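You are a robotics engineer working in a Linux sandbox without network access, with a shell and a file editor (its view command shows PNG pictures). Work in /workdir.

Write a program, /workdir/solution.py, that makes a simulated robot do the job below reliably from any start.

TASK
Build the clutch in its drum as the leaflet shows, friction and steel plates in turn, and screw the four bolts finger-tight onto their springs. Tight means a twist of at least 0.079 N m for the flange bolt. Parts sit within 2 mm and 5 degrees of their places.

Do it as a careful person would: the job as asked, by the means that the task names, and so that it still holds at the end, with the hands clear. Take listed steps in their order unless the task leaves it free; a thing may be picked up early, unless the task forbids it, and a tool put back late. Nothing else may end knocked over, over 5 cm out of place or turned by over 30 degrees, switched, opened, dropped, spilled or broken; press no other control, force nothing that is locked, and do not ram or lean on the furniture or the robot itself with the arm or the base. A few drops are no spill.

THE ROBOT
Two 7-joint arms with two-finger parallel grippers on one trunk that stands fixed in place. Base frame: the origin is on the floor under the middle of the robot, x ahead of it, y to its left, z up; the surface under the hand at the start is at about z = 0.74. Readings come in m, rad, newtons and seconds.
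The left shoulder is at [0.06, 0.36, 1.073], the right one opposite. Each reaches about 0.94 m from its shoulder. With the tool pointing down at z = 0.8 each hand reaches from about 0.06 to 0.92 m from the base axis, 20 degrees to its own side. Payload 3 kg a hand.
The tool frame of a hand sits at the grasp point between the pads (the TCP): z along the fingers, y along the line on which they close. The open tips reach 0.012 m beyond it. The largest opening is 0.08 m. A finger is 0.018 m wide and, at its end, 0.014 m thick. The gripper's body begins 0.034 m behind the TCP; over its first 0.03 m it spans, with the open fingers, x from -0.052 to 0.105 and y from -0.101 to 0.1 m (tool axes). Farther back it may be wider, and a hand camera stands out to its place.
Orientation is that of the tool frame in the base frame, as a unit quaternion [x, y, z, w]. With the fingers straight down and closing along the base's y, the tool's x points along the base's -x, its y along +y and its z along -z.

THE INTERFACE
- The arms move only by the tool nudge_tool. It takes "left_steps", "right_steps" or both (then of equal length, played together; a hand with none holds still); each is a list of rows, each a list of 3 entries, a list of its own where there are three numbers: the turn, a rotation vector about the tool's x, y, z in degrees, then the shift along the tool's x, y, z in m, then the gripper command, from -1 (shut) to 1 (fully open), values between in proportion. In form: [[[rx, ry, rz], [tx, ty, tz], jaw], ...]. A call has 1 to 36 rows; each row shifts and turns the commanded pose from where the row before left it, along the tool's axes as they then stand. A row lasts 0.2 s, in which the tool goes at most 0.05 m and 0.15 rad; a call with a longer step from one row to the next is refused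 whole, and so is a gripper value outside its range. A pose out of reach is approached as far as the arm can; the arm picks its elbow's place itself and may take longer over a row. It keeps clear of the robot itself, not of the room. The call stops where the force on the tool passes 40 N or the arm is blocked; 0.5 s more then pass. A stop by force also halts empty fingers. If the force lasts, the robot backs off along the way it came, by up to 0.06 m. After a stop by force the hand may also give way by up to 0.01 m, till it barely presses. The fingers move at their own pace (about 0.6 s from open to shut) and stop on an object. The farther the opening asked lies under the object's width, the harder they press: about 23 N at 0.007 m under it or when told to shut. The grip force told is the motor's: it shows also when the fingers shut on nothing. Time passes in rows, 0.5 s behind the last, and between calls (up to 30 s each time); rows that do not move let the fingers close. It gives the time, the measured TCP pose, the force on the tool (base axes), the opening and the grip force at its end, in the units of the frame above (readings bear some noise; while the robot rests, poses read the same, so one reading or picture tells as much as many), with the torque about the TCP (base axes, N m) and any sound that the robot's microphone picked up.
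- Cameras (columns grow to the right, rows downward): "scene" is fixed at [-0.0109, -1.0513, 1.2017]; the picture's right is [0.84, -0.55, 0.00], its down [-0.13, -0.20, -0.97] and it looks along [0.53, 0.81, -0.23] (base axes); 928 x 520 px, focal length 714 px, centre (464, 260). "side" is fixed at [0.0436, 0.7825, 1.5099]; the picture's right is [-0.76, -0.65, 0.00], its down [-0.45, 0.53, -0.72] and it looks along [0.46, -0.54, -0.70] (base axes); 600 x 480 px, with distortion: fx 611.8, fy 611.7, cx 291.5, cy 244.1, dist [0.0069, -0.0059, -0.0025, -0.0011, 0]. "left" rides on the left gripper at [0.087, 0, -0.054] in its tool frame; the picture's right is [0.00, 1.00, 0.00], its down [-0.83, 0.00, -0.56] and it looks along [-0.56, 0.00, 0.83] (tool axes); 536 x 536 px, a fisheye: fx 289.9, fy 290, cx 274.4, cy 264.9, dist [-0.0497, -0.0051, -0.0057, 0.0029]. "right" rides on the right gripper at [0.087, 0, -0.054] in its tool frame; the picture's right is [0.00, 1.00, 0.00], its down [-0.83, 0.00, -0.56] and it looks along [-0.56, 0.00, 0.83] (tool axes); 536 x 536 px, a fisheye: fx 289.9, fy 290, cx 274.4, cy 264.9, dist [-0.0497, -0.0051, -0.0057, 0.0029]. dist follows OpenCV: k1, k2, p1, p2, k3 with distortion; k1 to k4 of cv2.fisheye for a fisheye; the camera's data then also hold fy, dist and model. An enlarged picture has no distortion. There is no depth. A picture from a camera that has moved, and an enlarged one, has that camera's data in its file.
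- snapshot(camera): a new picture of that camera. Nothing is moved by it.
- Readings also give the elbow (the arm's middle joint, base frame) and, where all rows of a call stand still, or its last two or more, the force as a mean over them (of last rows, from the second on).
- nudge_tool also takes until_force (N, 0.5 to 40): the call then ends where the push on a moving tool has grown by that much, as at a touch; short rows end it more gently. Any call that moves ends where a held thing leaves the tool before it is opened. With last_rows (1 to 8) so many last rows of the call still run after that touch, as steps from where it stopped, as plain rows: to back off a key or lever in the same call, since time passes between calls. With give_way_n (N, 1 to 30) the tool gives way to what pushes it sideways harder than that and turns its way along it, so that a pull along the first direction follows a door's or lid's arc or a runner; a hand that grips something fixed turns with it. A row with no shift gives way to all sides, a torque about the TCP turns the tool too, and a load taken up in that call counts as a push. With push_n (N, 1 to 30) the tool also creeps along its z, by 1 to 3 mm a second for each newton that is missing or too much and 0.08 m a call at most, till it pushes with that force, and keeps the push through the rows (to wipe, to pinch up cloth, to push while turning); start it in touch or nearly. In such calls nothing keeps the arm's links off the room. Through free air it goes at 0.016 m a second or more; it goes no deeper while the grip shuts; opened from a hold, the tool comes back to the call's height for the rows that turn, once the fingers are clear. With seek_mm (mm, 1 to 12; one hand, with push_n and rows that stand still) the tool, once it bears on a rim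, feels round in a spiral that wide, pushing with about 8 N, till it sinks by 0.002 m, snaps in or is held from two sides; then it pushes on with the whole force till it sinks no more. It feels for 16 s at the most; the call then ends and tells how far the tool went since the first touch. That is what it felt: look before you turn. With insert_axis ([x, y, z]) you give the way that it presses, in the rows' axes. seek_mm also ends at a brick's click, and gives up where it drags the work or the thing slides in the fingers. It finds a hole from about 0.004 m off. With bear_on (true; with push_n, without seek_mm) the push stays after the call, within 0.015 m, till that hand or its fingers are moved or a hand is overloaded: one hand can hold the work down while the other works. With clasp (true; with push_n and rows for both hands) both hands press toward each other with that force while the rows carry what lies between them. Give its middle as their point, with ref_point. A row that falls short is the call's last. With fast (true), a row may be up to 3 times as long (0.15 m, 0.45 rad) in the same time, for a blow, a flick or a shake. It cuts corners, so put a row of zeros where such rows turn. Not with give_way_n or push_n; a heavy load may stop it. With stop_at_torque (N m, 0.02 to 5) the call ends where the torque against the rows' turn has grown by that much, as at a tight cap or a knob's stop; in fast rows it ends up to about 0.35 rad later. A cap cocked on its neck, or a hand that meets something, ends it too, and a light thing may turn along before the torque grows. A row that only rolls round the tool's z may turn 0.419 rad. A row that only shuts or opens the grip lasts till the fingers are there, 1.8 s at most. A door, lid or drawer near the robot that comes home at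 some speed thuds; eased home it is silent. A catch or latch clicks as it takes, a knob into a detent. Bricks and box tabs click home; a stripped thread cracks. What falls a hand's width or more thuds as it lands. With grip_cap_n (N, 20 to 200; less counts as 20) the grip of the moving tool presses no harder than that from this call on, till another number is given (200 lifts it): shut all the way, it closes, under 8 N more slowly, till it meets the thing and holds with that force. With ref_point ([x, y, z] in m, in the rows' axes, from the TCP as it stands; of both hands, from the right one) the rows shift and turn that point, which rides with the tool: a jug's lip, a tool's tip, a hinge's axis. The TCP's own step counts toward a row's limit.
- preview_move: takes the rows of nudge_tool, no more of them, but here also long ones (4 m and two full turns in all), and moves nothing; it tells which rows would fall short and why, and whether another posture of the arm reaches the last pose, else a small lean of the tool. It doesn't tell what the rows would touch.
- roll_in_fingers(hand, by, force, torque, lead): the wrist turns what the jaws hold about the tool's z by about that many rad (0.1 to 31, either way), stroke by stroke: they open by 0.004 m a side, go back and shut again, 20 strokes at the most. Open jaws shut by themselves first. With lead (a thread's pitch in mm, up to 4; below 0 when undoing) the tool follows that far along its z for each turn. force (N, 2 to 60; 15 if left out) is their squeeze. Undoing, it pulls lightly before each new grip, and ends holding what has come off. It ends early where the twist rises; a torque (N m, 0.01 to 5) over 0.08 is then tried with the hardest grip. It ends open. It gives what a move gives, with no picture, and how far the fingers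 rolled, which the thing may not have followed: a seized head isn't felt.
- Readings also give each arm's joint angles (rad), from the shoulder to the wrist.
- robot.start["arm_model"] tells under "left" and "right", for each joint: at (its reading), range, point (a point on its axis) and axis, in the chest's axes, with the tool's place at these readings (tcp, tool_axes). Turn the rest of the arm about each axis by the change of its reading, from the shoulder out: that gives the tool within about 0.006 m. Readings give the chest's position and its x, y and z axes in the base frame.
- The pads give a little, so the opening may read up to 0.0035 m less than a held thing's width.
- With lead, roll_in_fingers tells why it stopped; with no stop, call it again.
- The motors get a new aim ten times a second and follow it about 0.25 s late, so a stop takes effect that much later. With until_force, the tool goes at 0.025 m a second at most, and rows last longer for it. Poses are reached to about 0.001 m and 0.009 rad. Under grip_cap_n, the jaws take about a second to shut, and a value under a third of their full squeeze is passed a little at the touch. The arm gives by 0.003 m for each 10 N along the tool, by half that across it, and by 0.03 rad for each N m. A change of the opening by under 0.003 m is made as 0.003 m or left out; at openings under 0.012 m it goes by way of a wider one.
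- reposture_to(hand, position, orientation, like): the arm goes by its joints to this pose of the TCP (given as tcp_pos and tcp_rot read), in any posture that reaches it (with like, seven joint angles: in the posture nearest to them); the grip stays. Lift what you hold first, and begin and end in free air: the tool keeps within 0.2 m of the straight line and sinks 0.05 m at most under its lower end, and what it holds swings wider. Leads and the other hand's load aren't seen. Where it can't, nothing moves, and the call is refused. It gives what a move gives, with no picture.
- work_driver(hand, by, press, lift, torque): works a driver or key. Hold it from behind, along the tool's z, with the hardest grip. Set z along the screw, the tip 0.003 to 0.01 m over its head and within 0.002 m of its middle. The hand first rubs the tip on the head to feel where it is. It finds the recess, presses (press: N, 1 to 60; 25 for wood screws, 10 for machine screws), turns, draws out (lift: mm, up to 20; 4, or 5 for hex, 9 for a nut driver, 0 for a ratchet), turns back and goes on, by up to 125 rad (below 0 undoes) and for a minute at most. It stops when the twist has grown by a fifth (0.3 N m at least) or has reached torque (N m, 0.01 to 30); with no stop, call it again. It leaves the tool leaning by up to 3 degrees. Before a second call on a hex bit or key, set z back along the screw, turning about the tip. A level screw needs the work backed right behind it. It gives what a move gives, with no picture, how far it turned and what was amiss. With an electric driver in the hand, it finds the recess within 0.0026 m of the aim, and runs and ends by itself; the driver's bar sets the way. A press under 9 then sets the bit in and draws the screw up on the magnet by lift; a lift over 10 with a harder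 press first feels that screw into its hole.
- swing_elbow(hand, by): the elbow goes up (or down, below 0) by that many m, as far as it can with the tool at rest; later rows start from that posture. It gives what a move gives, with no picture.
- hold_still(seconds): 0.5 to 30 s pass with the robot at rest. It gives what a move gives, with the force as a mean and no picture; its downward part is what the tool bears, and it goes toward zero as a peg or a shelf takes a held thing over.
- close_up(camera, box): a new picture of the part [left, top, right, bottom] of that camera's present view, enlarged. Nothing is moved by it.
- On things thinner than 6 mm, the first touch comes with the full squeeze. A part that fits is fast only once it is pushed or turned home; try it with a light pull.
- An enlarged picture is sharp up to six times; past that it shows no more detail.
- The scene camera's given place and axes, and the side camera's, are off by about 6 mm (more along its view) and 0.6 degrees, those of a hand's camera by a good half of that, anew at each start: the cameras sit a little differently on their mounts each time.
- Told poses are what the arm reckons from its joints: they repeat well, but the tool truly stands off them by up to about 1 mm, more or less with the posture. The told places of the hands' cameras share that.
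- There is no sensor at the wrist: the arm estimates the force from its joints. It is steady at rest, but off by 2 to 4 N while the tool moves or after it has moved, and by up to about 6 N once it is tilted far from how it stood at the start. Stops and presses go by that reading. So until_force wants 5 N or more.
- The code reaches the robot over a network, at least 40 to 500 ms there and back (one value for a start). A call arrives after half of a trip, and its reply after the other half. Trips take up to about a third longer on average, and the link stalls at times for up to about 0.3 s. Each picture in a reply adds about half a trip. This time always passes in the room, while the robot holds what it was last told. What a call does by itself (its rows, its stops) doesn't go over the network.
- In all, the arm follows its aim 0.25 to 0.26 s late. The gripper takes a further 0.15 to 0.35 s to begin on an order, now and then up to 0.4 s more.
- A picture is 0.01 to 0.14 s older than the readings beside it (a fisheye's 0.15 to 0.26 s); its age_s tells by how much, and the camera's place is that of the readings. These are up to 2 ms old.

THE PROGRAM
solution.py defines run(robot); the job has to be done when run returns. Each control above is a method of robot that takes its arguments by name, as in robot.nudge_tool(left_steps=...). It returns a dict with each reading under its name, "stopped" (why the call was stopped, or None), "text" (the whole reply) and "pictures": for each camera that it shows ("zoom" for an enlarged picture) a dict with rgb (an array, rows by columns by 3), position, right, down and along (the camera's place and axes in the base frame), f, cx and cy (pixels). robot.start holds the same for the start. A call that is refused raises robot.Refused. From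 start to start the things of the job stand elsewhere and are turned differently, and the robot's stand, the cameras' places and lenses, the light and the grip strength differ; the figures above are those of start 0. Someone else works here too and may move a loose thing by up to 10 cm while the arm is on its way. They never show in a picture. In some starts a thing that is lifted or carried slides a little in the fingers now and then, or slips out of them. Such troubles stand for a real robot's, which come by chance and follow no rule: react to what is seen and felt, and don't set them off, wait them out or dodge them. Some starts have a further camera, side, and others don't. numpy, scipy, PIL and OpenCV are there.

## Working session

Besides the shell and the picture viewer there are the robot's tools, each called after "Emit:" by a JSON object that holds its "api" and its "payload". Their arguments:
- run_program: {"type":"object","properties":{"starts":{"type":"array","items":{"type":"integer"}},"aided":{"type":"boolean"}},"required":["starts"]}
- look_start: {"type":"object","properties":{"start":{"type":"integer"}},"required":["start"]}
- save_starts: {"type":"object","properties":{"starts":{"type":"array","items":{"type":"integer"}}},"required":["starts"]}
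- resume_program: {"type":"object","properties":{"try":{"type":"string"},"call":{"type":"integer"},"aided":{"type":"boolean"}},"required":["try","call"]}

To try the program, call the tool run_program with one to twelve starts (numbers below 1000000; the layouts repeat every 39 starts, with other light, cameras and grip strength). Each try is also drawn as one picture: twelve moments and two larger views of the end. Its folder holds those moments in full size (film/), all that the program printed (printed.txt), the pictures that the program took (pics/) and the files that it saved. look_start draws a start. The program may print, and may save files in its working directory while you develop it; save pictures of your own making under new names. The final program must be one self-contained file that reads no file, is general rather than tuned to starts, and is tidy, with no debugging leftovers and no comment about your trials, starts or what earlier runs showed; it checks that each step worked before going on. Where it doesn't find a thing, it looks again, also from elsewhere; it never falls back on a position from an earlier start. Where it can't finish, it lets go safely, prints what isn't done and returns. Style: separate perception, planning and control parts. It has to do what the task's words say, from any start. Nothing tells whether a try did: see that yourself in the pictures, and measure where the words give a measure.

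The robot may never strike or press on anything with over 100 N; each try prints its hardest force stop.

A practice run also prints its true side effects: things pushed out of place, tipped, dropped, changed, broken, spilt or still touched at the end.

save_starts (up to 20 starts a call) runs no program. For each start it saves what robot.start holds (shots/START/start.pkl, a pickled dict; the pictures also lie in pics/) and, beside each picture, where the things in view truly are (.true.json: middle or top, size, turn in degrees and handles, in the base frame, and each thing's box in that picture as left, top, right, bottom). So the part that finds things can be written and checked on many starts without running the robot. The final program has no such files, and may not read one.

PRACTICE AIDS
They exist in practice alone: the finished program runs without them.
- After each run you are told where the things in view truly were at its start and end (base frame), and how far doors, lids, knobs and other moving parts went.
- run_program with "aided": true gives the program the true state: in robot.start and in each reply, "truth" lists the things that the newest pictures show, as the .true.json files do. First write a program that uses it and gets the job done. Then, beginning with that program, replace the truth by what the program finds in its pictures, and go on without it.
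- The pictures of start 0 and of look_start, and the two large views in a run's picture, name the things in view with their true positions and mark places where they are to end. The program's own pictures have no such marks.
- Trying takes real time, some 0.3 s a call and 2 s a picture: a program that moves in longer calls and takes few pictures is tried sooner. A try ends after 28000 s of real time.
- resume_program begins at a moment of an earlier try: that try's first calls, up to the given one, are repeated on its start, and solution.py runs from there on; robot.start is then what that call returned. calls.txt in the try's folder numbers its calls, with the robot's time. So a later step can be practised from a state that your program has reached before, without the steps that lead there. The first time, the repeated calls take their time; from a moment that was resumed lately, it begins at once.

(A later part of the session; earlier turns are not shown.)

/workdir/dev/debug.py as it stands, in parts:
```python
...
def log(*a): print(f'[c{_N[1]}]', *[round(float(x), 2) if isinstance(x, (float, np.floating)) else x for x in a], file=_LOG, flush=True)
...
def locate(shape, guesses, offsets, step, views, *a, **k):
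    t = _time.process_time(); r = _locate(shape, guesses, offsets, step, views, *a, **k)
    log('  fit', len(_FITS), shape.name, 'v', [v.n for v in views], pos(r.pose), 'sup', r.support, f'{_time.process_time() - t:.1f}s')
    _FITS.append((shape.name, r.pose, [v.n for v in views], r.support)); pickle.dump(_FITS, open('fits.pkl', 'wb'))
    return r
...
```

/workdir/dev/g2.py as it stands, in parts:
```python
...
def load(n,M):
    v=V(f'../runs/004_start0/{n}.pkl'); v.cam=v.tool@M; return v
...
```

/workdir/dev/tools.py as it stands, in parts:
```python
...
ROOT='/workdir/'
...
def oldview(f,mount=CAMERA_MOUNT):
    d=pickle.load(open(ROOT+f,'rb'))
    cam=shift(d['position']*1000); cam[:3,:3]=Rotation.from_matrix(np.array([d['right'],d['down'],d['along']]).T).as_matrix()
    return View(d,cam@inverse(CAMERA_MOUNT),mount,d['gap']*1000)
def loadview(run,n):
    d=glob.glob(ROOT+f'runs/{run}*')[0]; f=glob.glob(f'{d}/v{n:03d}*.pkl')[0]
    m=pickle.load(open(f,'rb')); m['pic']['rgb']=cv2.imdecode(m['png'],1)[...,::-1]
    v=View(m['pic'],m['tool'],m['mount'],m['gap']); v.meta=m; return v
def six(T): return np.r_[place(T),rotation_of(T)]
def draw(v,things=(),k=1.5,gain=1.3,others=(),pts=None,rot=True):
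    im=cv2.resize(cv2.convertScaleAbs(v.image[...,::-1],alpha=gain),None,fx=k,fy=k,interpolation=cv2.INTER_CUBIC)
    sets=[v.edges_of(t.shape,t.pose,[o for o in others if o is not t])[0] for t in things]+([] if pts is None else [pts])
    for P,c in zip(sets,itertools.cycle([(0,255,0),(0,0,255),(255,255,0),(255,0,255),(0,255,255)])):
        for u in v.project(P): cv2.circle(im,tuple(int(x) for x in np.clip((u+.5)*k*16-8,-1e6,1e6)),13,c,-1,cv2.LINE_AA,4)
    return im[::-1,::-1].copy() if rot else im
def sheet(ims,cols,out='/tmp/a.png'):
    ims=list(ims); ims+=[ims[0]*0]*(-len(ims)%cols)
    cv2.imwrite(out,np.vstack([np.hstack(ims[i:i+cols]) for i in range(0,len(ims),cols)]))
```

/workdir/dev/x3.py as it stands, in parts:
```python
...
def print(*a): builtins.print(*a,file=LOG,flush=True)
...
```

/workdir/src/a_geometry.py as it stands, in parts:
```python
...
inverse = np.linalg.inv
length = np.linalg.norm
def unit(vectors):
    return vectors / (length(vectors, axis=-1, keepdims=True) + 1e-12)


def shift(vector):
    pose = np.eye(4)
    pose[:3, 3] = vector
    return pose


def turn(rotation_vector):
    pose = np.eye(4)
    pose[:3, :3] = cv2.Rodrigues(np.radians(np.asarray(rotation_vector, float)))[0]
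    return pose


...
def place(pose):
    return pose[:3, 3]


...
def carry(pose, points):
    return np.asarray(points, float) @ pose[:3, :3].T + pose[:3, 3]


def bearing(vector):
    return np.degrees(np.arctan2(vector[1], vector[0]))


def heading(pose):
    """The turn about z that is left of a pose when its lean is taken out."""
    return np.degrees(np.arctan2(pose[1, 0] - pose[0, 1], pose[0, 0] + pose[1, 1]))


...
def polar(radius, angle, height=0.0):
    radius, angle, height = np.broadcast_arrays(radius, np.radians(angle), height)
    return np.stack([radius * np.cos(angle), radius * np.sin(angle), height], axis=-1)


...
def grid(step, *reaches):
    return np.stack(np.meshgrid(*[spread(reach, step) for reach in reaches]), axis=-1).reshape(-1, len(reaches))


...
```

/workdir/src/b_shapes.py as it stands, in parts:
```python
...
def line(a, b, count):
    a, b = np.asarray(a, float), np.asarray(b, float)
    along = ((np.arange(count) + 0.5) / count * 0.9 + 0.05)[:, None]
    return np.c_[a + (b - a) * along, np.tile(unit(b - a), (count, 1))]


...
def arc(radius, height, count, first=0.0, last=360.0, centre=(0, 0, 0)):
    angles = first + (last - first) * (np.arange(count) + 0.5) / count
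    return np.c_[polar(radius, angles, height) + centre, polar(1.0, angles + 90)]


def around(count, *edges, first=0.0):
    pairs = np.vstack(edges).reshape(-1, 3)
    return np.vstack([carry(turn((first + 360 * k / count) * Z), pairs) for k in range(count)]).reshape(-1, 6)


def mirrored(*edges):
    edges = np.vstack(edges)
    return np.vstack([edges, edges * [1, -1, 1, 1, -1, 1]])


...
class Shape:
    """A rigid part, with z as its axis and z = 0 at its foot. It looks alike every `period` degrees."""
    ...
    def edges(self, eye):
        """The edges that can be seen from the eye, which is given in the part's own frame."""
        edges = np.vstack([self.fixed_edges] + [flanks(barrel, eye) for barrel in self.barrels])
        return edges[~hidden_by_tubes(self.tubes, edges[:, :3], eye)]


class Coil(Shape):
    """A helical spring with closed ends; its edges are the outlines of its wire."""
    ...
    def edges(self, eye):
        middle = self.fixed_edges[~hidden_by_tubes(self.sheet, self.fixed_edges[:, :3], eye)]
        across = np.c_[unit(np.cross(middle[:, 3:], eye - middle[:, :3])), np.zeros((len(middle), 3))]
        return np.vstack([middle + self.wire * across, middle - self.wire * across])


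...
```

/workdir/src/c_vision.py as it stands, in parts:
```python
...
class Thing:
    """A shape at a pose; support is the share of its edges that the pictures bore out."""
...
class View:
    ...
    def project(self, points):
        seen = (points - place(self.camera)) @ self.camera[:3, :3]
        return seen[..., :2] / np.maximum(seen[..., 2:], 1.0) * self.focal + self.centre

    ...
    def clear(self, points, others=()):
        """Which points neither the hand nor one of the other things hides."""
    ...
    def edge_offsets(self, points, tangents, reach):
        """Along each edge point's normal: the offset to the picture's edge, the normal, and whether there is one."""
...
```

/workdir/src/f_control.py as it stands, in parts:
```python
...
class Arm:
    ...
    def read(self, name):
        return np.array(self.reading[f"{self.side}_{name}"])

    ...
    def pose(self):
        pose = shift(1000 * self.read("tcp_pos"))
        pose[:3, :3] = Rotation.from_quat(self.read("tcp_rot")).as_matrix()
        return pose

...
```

Emit:
{"api": "run_program", "payload": {"starts": [0], "aided": true}}

```text
start 0: the program crashed; ended at 209 s after 92 calls; force stops 1, the hardest at 40 N; side effects: none; picture: runs/008_start0/film.png
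truly, at the start (base frame, m): splined hub middle [0.581, 0.235, 0.763], turned -86.0 degrees; brown friction plate middle [0.547, 0.416, 0.758], turned -97.0 degrees; steel plate middle [0.606, -0.085, 0.758], turned -85.0 degrees; brown friction plate middle [0.566, 0.562, 0.758], turned -83.0 degrees; steel plate middle [0.606, -0.225, 0.758], turned -75.0 degrees; brown friction plate middle [0.697, 0.396, 0.758], turned -69.0 degrees; steel plate middle [0.758, -0.085, 0.758], turned -65.0 degrees; brown friction plate middle [0.716, 0.543, 0.758], turned -55.0 degrees; webbed pressure plate middle [0.843, -0.26, 0.758], turned -146.0 degrees; lifter pin middle [0.503, -0.114, 0.753], turned 84.0 degrees; blue spring middle [0.693, 0.206, 0.761], turned 157.0 degrees; blue spring middle [0.425, 0.083, 0.753], turned 82.0 degrees; blue spring middle [0.678, 0.032, 0.753], turned -164.0 degrees; blue spring middle [0.459, 0.087, 0.753], turned -3.0 degrees; flange bolt middle [0.774, 0.044, 0.754], turned 100.0 degrees; flange bolt middle [0.721, 0.073, 0.762], turned 90.0 degrees
truly, at the end (base frame, m): splined hub middle [0.747, 0.15, 0.797], turned 0.0 degrees; brown friction plate middle [0.747, 0.15, 0.779], turned -90.0 degrees; steel plate middle [0.606, -0.085, 0.758], turned -85.0 degrees; brown friction plate middle [0.57, 0.57, 0.758], turned -84.0 degrees; steel plate middle [0.606, -0.225, 0.758], turned -75.0 degrees; brown friction plate middle [0.7, 0.404, 0.758], turned -70.0 degrees; steel plate middle [0.758, -0.085, 0.758], turned -65.0 degrees; brown friction plate middle [0.72, 0.548, 0.758], turned -55.0 degrees; webbed pressure plate middle [0.843, -0.26, 0.758], turned -146.0 degrees; lifter pin middle [0.503, -0.114, 0.753],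 turned 84.0 degrees; blue spring middle [0.693, 0.206, 0.761], turned 157.0 degrees; blue spring middle [0.425, 0.083, 0.753], turned 82.0 degrees; blue spring middle [0.678, 0.032, 0.753], turned -164.0 degrees; blue spring middle [0.459, 0.087, 0.753], turned -3.0 degrees; flange bolt middle [0.774, 0.044, 0.754], turned 100.0 degrees; flange bolt middle [0.721, 0.073, 0.762], turned 90.0 degrees
Traceback (most recent call last):
  File "solution.py", line 677, in run
    job(STEEL,truth(robot,'steel'),sg,30,41.4,28,[hub],47)
    ~~~^^^^^^^^^^^^^^^^^^^^^^^^^^^^^^^^^^^^^^^^^^^^^^^^^^^
  File "solution.py", line 657, in job
    L.opening=wide; L.move(at(up(g,40),max(L.pose[2,3],g[2,3]+40)),up(g,25)); L.trim(up(g,25),.5); L.move(g,pace=.3); st(L,'at'); log('miss',six(inverse(g)@L.pose))
                                                                                                   ~~~~~~^^^^^^^^^^^
  File "solution.py", line 554, in move
    raise Setback(f"the {self.side} arm was stopped: {stop}")
<run_path>.Setback: the left arm was stopped: stopped in row 4 (left hand): the force on the tool passed its limit at 40 N (the readings are from after the stop); the commanded pose is now the measured one
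```

```bash
cd /workdir && cat runs/008_start0/log.txt | cut -c1-260; cat > dev/show.py <<'E'
# usage: show.py run cols k items...   (item: fN fit, vN view)
exec(open('/workdir/dev/tools.py').read())
run,cols,k=sys.argv[1],int(sys.argv[2]),float(sys.argv[3]); d=glob.glob(ROOT+f'runs/{run}*')[0]
F=pickle.load(open(d+'/fits.pkl','rb')) if os.path.exists(d+'/fits.pkl') else []
S={s.name:s for s in globals().values() if isinstance(s,Shape)}; ims=[]
for it in sys.argv[4:]:
    a,_,b=it[1:].partition('-')
    for n in range(int(a),int(b or a)+1):
        new=[draw(loadview(run,n),k=k)] if it[0]=='v' else [draw(loadview(run,i),[Thing(S[F[n][0]],F[n][1])],k=k) for i in F[n][2]]
        for im in new: cv2.putText(im,it[0]+str(n),(3,14),0,.5,(0,255,255))
        ims+=new
sheet(ims,cols)
E
python dev/show.py 008 5 0.65 v8-17
```

```text
[c7] cal 0.88 [ 1.55 -0.93  3.    0.11 -0.18 -0.28]
[c14] cal 0.92 [-2.66 -0.19  1.31 -0.05 -0.11  0.12]
[c38]   fit 0 drum v [18, 19, 20] [748.17 150.62 741.26  -0.64   0.04] sup 0.58 0.8s
[c38] single [ 0.43 -0.79 -0.3   0.2  -0.02 -0.01]
[c38] single [-0.03 -0.1  -0.33  0.1   0.04  0.01]
[c38] single [ 0.06  0.34 -0.08  0.01 -0.06  0.02]
[c40]   fit 1 hub v [21] [582.41 235.22 739.71 -87.12   0.22] sup 0.7 0.3s
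[c44] at [583.2  235.   781.8  -41.94   0.23] F [ 0.5 -0.8 -0.2] gap 79.9 0.0 t 86.7
[c44] miss [-0.88  0.42 -0.09 -0.   -0.   -0.18]
[c45] shut [583.1  234.9  781.9  -41.94   0.23] F [ 0.4 -0.4  0.5] gap 64.3 23.0 t 88.4
[c46] lift [581.4  235.3  851.6  -41.94   0.23] F [ 0.3  0.  -2.3] gap 64.3 22.6 t 90.6
[c47]   fit 2 hub v [22] [580.36 236.39 809.33 -87.12   0.19] sup 0.67 0.2s
[c47] inhand [-1.22 -1.14 -0.27 -0.03  0.05 -0.18]
[c53]   fit 3 hub v [24] [747.57 149.88 811.82  -1.     0.58] sup 0.43 0.3s
[c53] inhand [-1.75 -1.55 -1.58  0.51 -0.38 -0.56]
[c53]   fit 4 drum v [23] [747.67 150.11 740.62  -0.63   0.06] sup 0.76 0.3s
[c53] drum again [-0.49 -0.52 -0.63 -0.03  0.01  0.01]
[c56] over [749.8  152.1  856.1   45.18   1.03] F [ 0.2 -1.2 -2.6] gap 64.3 22.7 t 119.4
[c57] None
[c57] down [749.1  151.3  819.6   45.13   0.36] F [-1.5  0.4  2.3] gap 64.3 22.4 t 124.0
[c57] miss [ 1.07 -0.09 -2.42 -0.11 -0.33 -0.2 ]
[c61]   fit 5 drum v [25] [748.44 150.43 740.48  -0.62   0.09] sup 0.74 0.3s
[c61]   fit 6 hub v [25] [748.87 150.74 773.58  -0.69   0.36] sup 0.69 0.2s
[c61] placed [ 0.46  0.35 33.1   0.08 -0.28 -0.07]
[c63]   fit 7 friction plate v [26] [548.5  416.12 755.82 -98.01   0.31] sup 0.92 0.2s
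[c68] at [555.4  469.1  768.8   -8.38   0.47] F [-3.9  0.2 10.6] gap 34.2 0.0 t 150.7
[c68] miss [ 0.48  0.63 -3.23  0.5   0.16  0.36]
[c69] shut [556.5  468.3  769.    -8.26   0.36] F [-2.2 -1.8 10.6] gap 17.5 22.5 t 152.5
[c70] lift [555.1  468.6  831.9   -8.02   0.26] F [-0.1 -0.6 -0.3] gap 17.5 23.4 t 154.7
[c71]   fit 8 friction plate v [27] [547.35 417.65 820.04 -97.93   0.78] sup 0.66 0.2s
[c71] inhand [-1.24 -0.61 -2.04 -0.96  0.12  0.1 ]
[c77]   fit 9 friction plate v [29] [748.09 149.26 829.12 -89.67   0.41] sup 0.76 0.2s
[c77] inhand [-0.23 -0.22 -2.57 -0.81  0.28  1.13]
[c77]   fit 10 drum v [28] [747.28 150.22 740.62  -0.66   0.1 ] sup 0.64 0.2s
[c77] drum again [-0.89 -0.41 -0.64  0.08 -0.11 -0.02]
[c80] over [749.   203.   841.    -1.72   1.15] F [-1.4 -0.6 -0.4] gap 17.5 22.6 t 181.9
[c81] None
[c81] down [749.5  202.8  822.    -1.72   0.47] F [ 0.6 -0.4  1.7] gap 17.5 22.8 t 184.7
[c81] miss [-0.58  0.05  0.1  -0.1   0.42 -0.07]
[c85]   fit 11 drum v [30] [748.7  150.53 740.48  -0.62   0.1 ] sup 0.76 0.2s
[c85]   fit 12 friction plate v [30] [749.2  150.82 776.72 -90.41   0.41] sup 0.83 0.2s
[c85] placed [  0.54   0.34  36.23   0.33  -0.14 -89.79]
[c87]   fit 13 steel plate v [31] [607.85 -84.44 755.43 -85.55   0.31] sup 0.93 0.2s
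[c92]   ! nudge_tool {} {'stopped': 'stopped in row 4 (left hand): the force on the tool passed its limit at 40 N (the readings are from after the stop); the commanded pose is now the measured one', 'time': 208.8, 'stops so far': '1, the hardest at 40 N', 'sto
```

View /tmp/a.png

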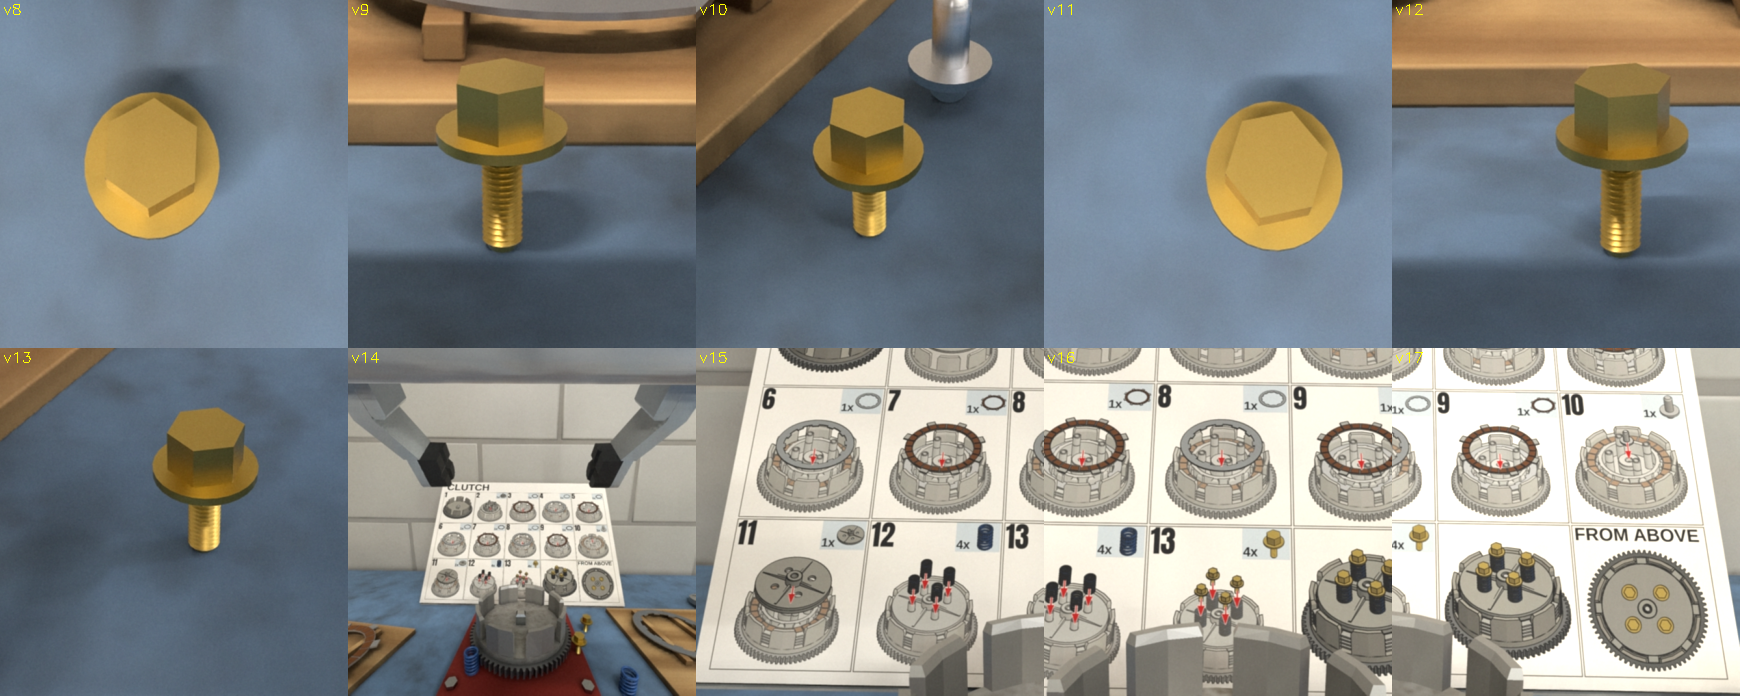

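```bash
cd /workdir && python dev/show.py 008 4 0.85 f2-4 f7 f9 f10 f12 f13
```

```text
(no output)
```

View /tmp/a.png

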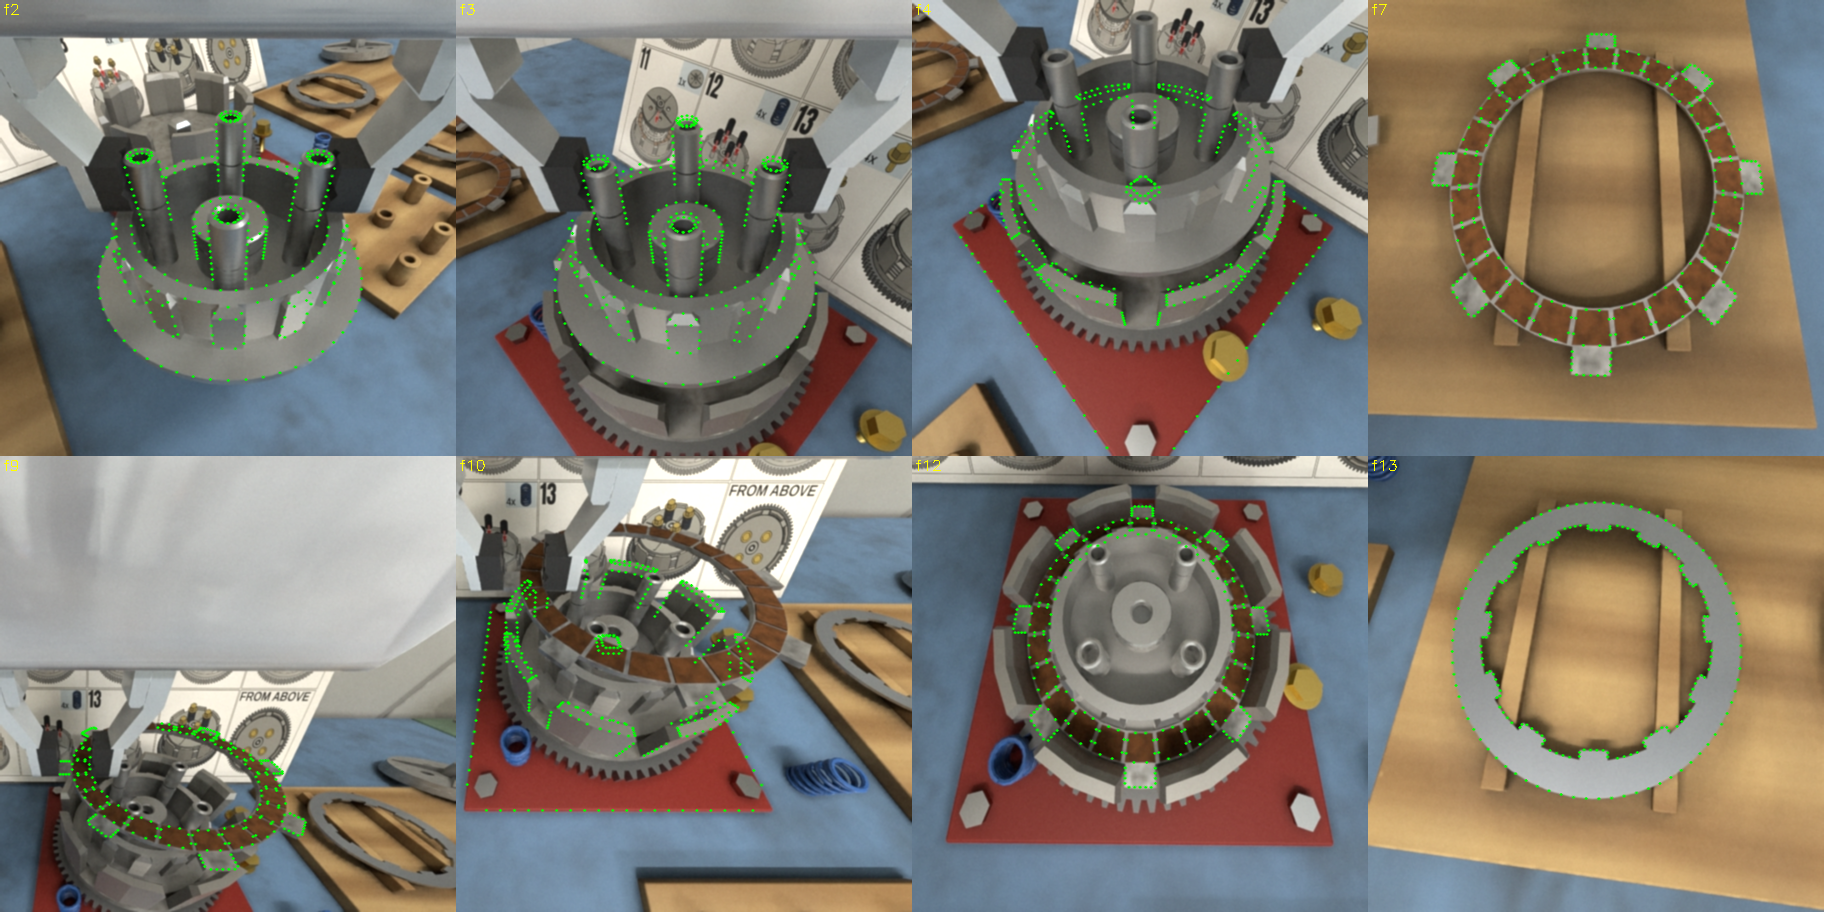

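```bash
cd /workdir && cat > dev/pfit.py <<'E'
exec(open('/workdir/dev/tools.py').read())
_h=hidden_by_tubes; _c={'on':None}
def hidden_by_tubes(*a,**k):
    if _c['on'] is not None: return _c['on']
    _c['last']=_h(*a,**k); return _c['last']
_fl=flanks
def flanks(b,eye):
    x,y,radius,foot,top=b; to_eye=eye[:2]-(x,y); half=np.degrees(np.arccos(min(1.0,radius/(length(to_eye)+1e-9))))
    return np.vstack([line(r+foot*Z,r+top*Z,8) for r in polar(radius,bearing(to_eye)+np.array([-half,half]))+(x,y,0)])
def pfit(make,g,objs,reaches=(8,6,5,4,3,3,2,2,2),gs=1.0,vs=.4,others=None):
    """objs: list of (pose, views, slack)"""
    g=np.array(g,float); n=len(g); N=n+sum(6+3*len(o[1]) for o in objs); x=np.zeros(N)
    W=np.concatenate([np.ones(n)/np.square(gs)]+[np.r_[1/np.square(o[2]),np.full(3*len(o[1]),1/vs**2)] for o in objs])*20
    for reach in reaches:
        H=np.diag(W); b=-W*x; i=n; out=[]
        for T,views,_ in objs:
            for k,v in enumerate(views):
                idx=np.r_[np.arange(n),i+np.arange(6),i+6+3*k+np.arange(3)]
                def f(y):
                    P=shift(y[-3:])@T@shift(y[n:n+3])@turn(y[n+3:n+6]); s=make(g+y[:n]); E=s.edges(place(inverse(P)@v.camera))
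                    return carry(P,E[:,:3]),E[:,3:]@P[:3,:3].T,Thing(s,P)
                _c['on']=None; P,Tn,th=f(x[idx]); _c['on']=_c['last']
                off,nr,ok=v.edge_offsets(P,Tn,reach); ok&=v.clear(P); u=v.project(P)
                J=np.array([((v.project(f(x[idx]+1e-3*e)[0])-u)*nr).sum(1)/1e-3 for e in np.eye(len(idx))]).T
                w=ok/(1+(off/(.3*reach))**2)**2; H[np.ix_(idx,idx)]+=J.T@(J*w[:,None]); b[idx]+=J.T@(w*off); _c['on']=None
                out.append((v,th,np.median(abs(off[ok]))))
            i+=6+3*len(views)
        x+=np.linalg.solve(H,b)
    print(np.round(g+x[:n],2).tolist()); print(' res',np.array([o[2] for o in out]),'z',np.array([o[1].pose[2,3] for o in out]))
    return g+x[:n],out
def spin(T,period,step): return [T@turn(a*Z) for a in np.arange(-period/2,period/2,step)]
E
cat > /tmp/t.py <<'E'
exec(open('/workdir/dev/pfit.py').read())
ML,MR=loadview('008',20).meta['mount'],loadview('008',9).meta['mount']
def bolt(g):
    rf,z0,z1,a,zt,rs,rf0=g; c=a*np.tan(np.pi/6)
    return Shape('b',60,[arc(rf,z1,36),arc(rf0,z0,36),around(6,line((a,-c,zt),(a,c,zt),4),line((a,c,z1),(a,c,zt),4),line((a,-c,z1),(a,c,z1),4)),arc(2.5,0,12)],[(0,0,0,rs,0,z1),(0,0,0,rf,z0,z1),(0,0,0,a+.2,z0,zt)],[(0,0,rs,1,z0)])
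def pin(g):
    rc,z0,z1,r,rt,zt,zs,r0=g
    return Shape('p',0,[arc(rc,z1,40),arc(rc,z0,40),arc(rt,zt,16),arc(r,z1,12),arc(r0,0,12)],[(0,0,0,r,0,zs),(0,0,0,rc,z0,z1),(0,0,0,rt,0,zt)],[(0,0,r,z1,zs),(0,0,r,1,z0)])
def spring(g): return Coil('s',*g)
S=(9,9,.3,.3,.3,30); objs=[]
for p,ids in(((497,-72,740),(8,9,10)),((478,-156,740),(11,12,13))):
    vs=[loadview('008',i) for i in ids]; g=[9,18,20,5.5,28,3,9]
    t=locate(bolt(g),spin(shift(p),60,10),grid(1,9,9,0),1,vs,S); print(six(t.pose),t.support); objs.append((t.pose,vs,S))
_,o1=pfit(bolt,g,objs)
vs=[oldview(f'runs/004_start0/pin{i}.pkl',MR) for i in range(3)]; g=[8.5,8,10,3.8,2.9,26,24,3.5]
t=locate(pin(g),[shift((503,-114,740))],grid(1,4,4,0),1,vs,S); print(six(t.pose),t.support)
_,o2=pfit(pin,g,[(t.pose,vs,S)],reaches=(14,12,10,8,6,5,4,3,3))
vs=[oldview(f'runs/004_start0/spr{i}.pkl',ML) for i in range(3)]
for turns in(6,6.5,7,7.5,8):
  for closed in(0,.5,1):
    g=[7.25,1,26,turns,closed]; t=[locate(spring(g),spin(shift((459,87,740)),360,30),grid(.7,2,2,0),.7,[v],S,tries=2) for v in vs[1:]]; print(turns,closed,[(round(x.support,2),round(heading(x.pose))) for x in t])
sheet([draw(v,[t],k=.8) for v,t,_ in o1[:3]+o2]+[draw(v,k=.8) for v in vs[1:]],4)
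E
python /tmp/t.py
```

```text
[497.03 -69.18 739.79  -0.15  -0.19 -32.01] 0.3961591125332842
[ 476.84 -164.11  739.71   -0.22   -0.12    8.95] 0.42669083129999136
[9.48, 18.12, 19.9, 6.03, 27.88, 2.95, 9.32]
 res [0.31 0.21 0.22 0.24 0.18 0.16] z [739.84 739.76 739.79 739.72 739.56 739.8 ]
[ 502.92 -113.94  739.96    0.07   -0.06   26.82] 0.3689423366453455
[8.98, 9.13, 9.15, 3.97, 2.99, 25.91, 24.0, 3.35]
 res [0.19 0.27 0.17] z [739.99 739.94 740.16]
6 0 [(np.float64(0.53), -94), (np.float64(0.65), -151)]
6 0.5 [(np.float64(0.58), 180), (np.float64(0.66), 114)]
6 1 [(np.float64(0.54), 1), (np.float64(0.65), 71)]
6.5 0 [(np.float64(0.51), 116), (np.float64(0.62), 30)]
6.5 0.5 [(np.float64(0.6), 25), (np.float64(0.66), 74)]
6.5 1 [(np.float64(0.54), 3), (np.float64(0.69), -129)]
7 0 [(np.float64(0.55), -90), (np.float64(0.62), 179)]
7 0.5 [(np.float64(0.55), -110), (np.float64(0.63), -82)]
7 1 [(np.float64(0.55), 2), (np.float64(0.67), -24)]
7.5 0 [(np.float64(0.55), 90), (np.float64(0.6), 118)]
7.5 0.5 [(np.float64(0.54), 178), (np.float64(0.65), -114)]
7.5 1 [(np.float64(0.58), -123), (np.float64(0.68), -92)]
8 0 [(np.float64(0.52), -150), (np.float64(0.61), -149)]
8 0.5 [(np.float64(0.56), 151), (np.float64(0.61), -48)]
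8 1 [(np.float64(0.58), 138), (np.float64(0.68), 122)]
```

View /tmp/a.png

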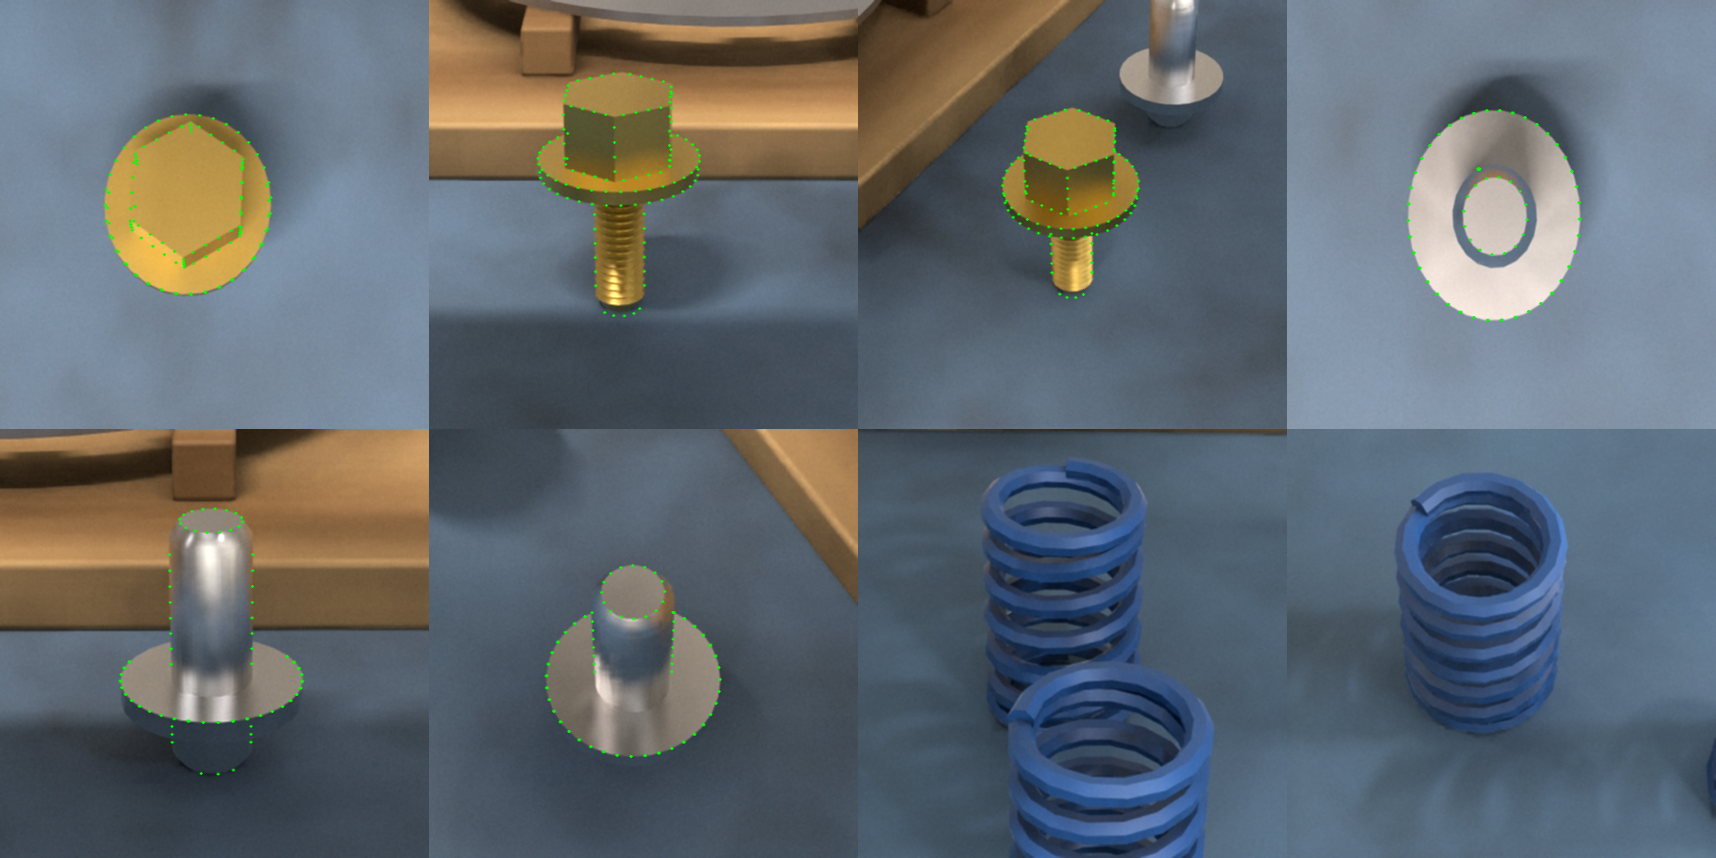

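```bash
cd /workdir && cat > /tmp/t.py <<'E'
exec(open('/workdir/dev/pfit.py').read())
ML,MR=loadview('008',20).meta['mount'],loadview('008',9).meta['mount']
def spring(g):
    rc,rw,a,b,c,d,H=g; s=Coil('s',rc,rw,26,7,1)
    k=np.array([0,.5,1,1.5]); z=np.array([a,b,c,d])
    hel=lambda t:polar(rc,360*t,np.interp(t,np.r_[k,7-k[::-1]],np.r_[z,H-z[::-1]]))
    t=np.linspace(.02,6.98,140); s.fixed_edges=np.c_[hel(t),unit(hel(t+.01)-hel(t-.01))]; return s
S=(9,9,.3,.3,.3,1)
vs=[oldview(f'runs/004_start0/spr{i}.pkl',ML) for i in range(3)]
g=[7.25,1,1,1.5,2.5,4.5,26]
t=locate(spring(g),[shift((459,87,740))@turn(-3*Z)],grid(.7,2,2,0),.7,vs,S); print(six(t.pose),t.support)
t2=locate(spring(g),[shift((425,83,740))@turn(82*Z)],grid(.7,2,2,0),.7,vs[1:2],S); print(six(t2.pose),t2.support)
_,o=pfit(spring,g,[(t.pose,vs,S),(t2.pose,vs[1:2],S)],vs=.2)
def rails(g):
    a,b,l,h=g
    return Shape('r',180,[around(2,mirrored(line((0,a,0),(l,a,0),10),line((0,b,0),(l,b,0),10),line((l,a,0),(l,b,0),3)))],[(0,0,42,55,0,3)])
objs=[]
for i,p in((26,(548.5,416,757)),(31,(607.8,-84.4,757))):
    v=[loadview('008',i)]; g=[25,33,58,8]
    t=locate(rails(g),spin(shift(p),40,2),grid(1.5,8,8,0),1.5,v,(9,9,.1,.1,.1,9)); print(six(t.pose),t.support); objs.append((t.pose,v,(9,9,.1,.1,.1,9)))
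_,o2=pfit(rails,g,objs,gs=3,vs=.01)
sheet([draw(v,[t],k=.9) for v,t,_ in o+o2],3)
E
python /tmp/t.py
```

```text
[459.67  87.02 740.06   0.11  -0.07  -3.04] 0.5874777495973796
[425.95  83.07 739.96   0.01  -0.01  81.96] 0.5899569688342873
[7.22, 1.01, 1.02, 1.55, 2.38, 4.41, 26.01]
 res [0.93 0.8  0.91 0.61] z [740.05 740.05 740.05 739.96]
[551.51 416.67 757.     0.    -0.    -8.02] 0.4117647058823529
[610.97 -83.76 757.     0.    -0.     0.07] 0.24019608778112075
[24.03, 31.75, 57.5, 8.0]
 res [0.12 0.08] z [756.99 757.  ]
```

View /tmp/a.png

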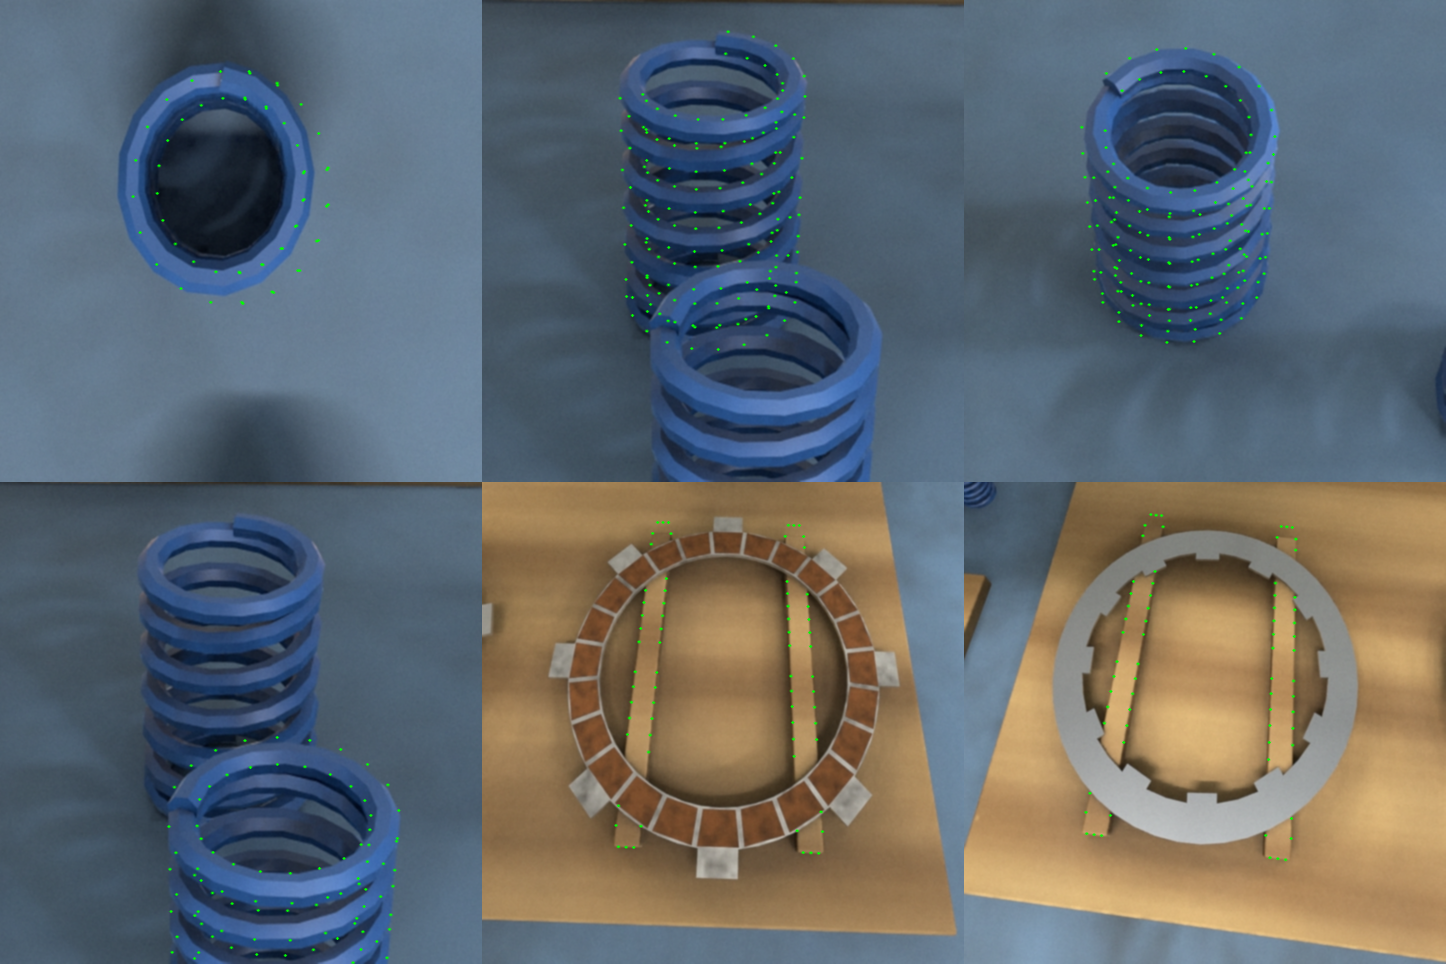

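```bash
cd /workdir && cat > /tmp/t.py <<'E'
exec(open('/workdir/dev/tools.py').read())
ims=[]
vs=[oldview(f'runs/004_start0/spr{i}.pkl') for i in (0,2)]+[loadview('008',28),oldview('runs/005_start3/left_v3.pkl')]
for v in vs:
    I=cv2.GaussianBlur(v.image,(0,0),1)+6; b=np.log(I[...,2]/I[...,1]); print(np.percentile(b,[25,50,75,99]),np.percentile(np.log(I[...,1]/I[...,0]),[25,50,75,99]))
    ims.append(cv2.applyColorMap(np.uint8(np.clip(b*400,0,255)),cv2.COLORMAP_TURBO))
for v in [loadview('008',31),loadview('008',24),oldview('runs/004_start0/pin2.pkl'),vs[3]]:
    smooth = cv2.GaussianBlur(np.sqrt(v.image + 4), (0, 0), 1.0)
    dx, dy = (cv2.Sobel(smooth, cv2.CV_32F, *order) * 100 for order in ((1, 0), (0, 1)))
    strongest = (dx * dx + dy * dy).argmax(2)[..., None]
    dx, dy = (np.take_along_axis(d, strongest, 2)[..., 0] for d in (dx, dy))
    g=np.percentile(np.hypot(dx, dy), [5,10,25]); print(g); g=g[0]
    a=cv2.Canny(dx.astype(np.int16), dy.astype(np.int16), 35, 60, L2gradient=True); ims.append(cv2.merge([a]*3))
sheet([cv2.resize(i[::-1,::-1],None,fx=.75,fy=.75,interpolation=cv2.INTER_AREA) for i in ims],4)
E
python /tmp/t.py
```

```text
[0.14 0.15 0.15 0.47] [0.17 0.18 0.19 0.54]
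[0.14 0.15 0.17 0.45] [0.19 0.2  0.21 0.48]
[-0.11 -0.06  0.13  0.36] [-0.15 -0.02  0.17  0.3 ]
[-0.44 -0.42 -0.37  0.07] [-0.32 -0.31 -0.29  0.09]
[ 9.37 11.76 17.35]
[10.19 13.11 20.6 ]
[10.04 12.16 16.58]
[14.81 18.38 26.5 ]
```

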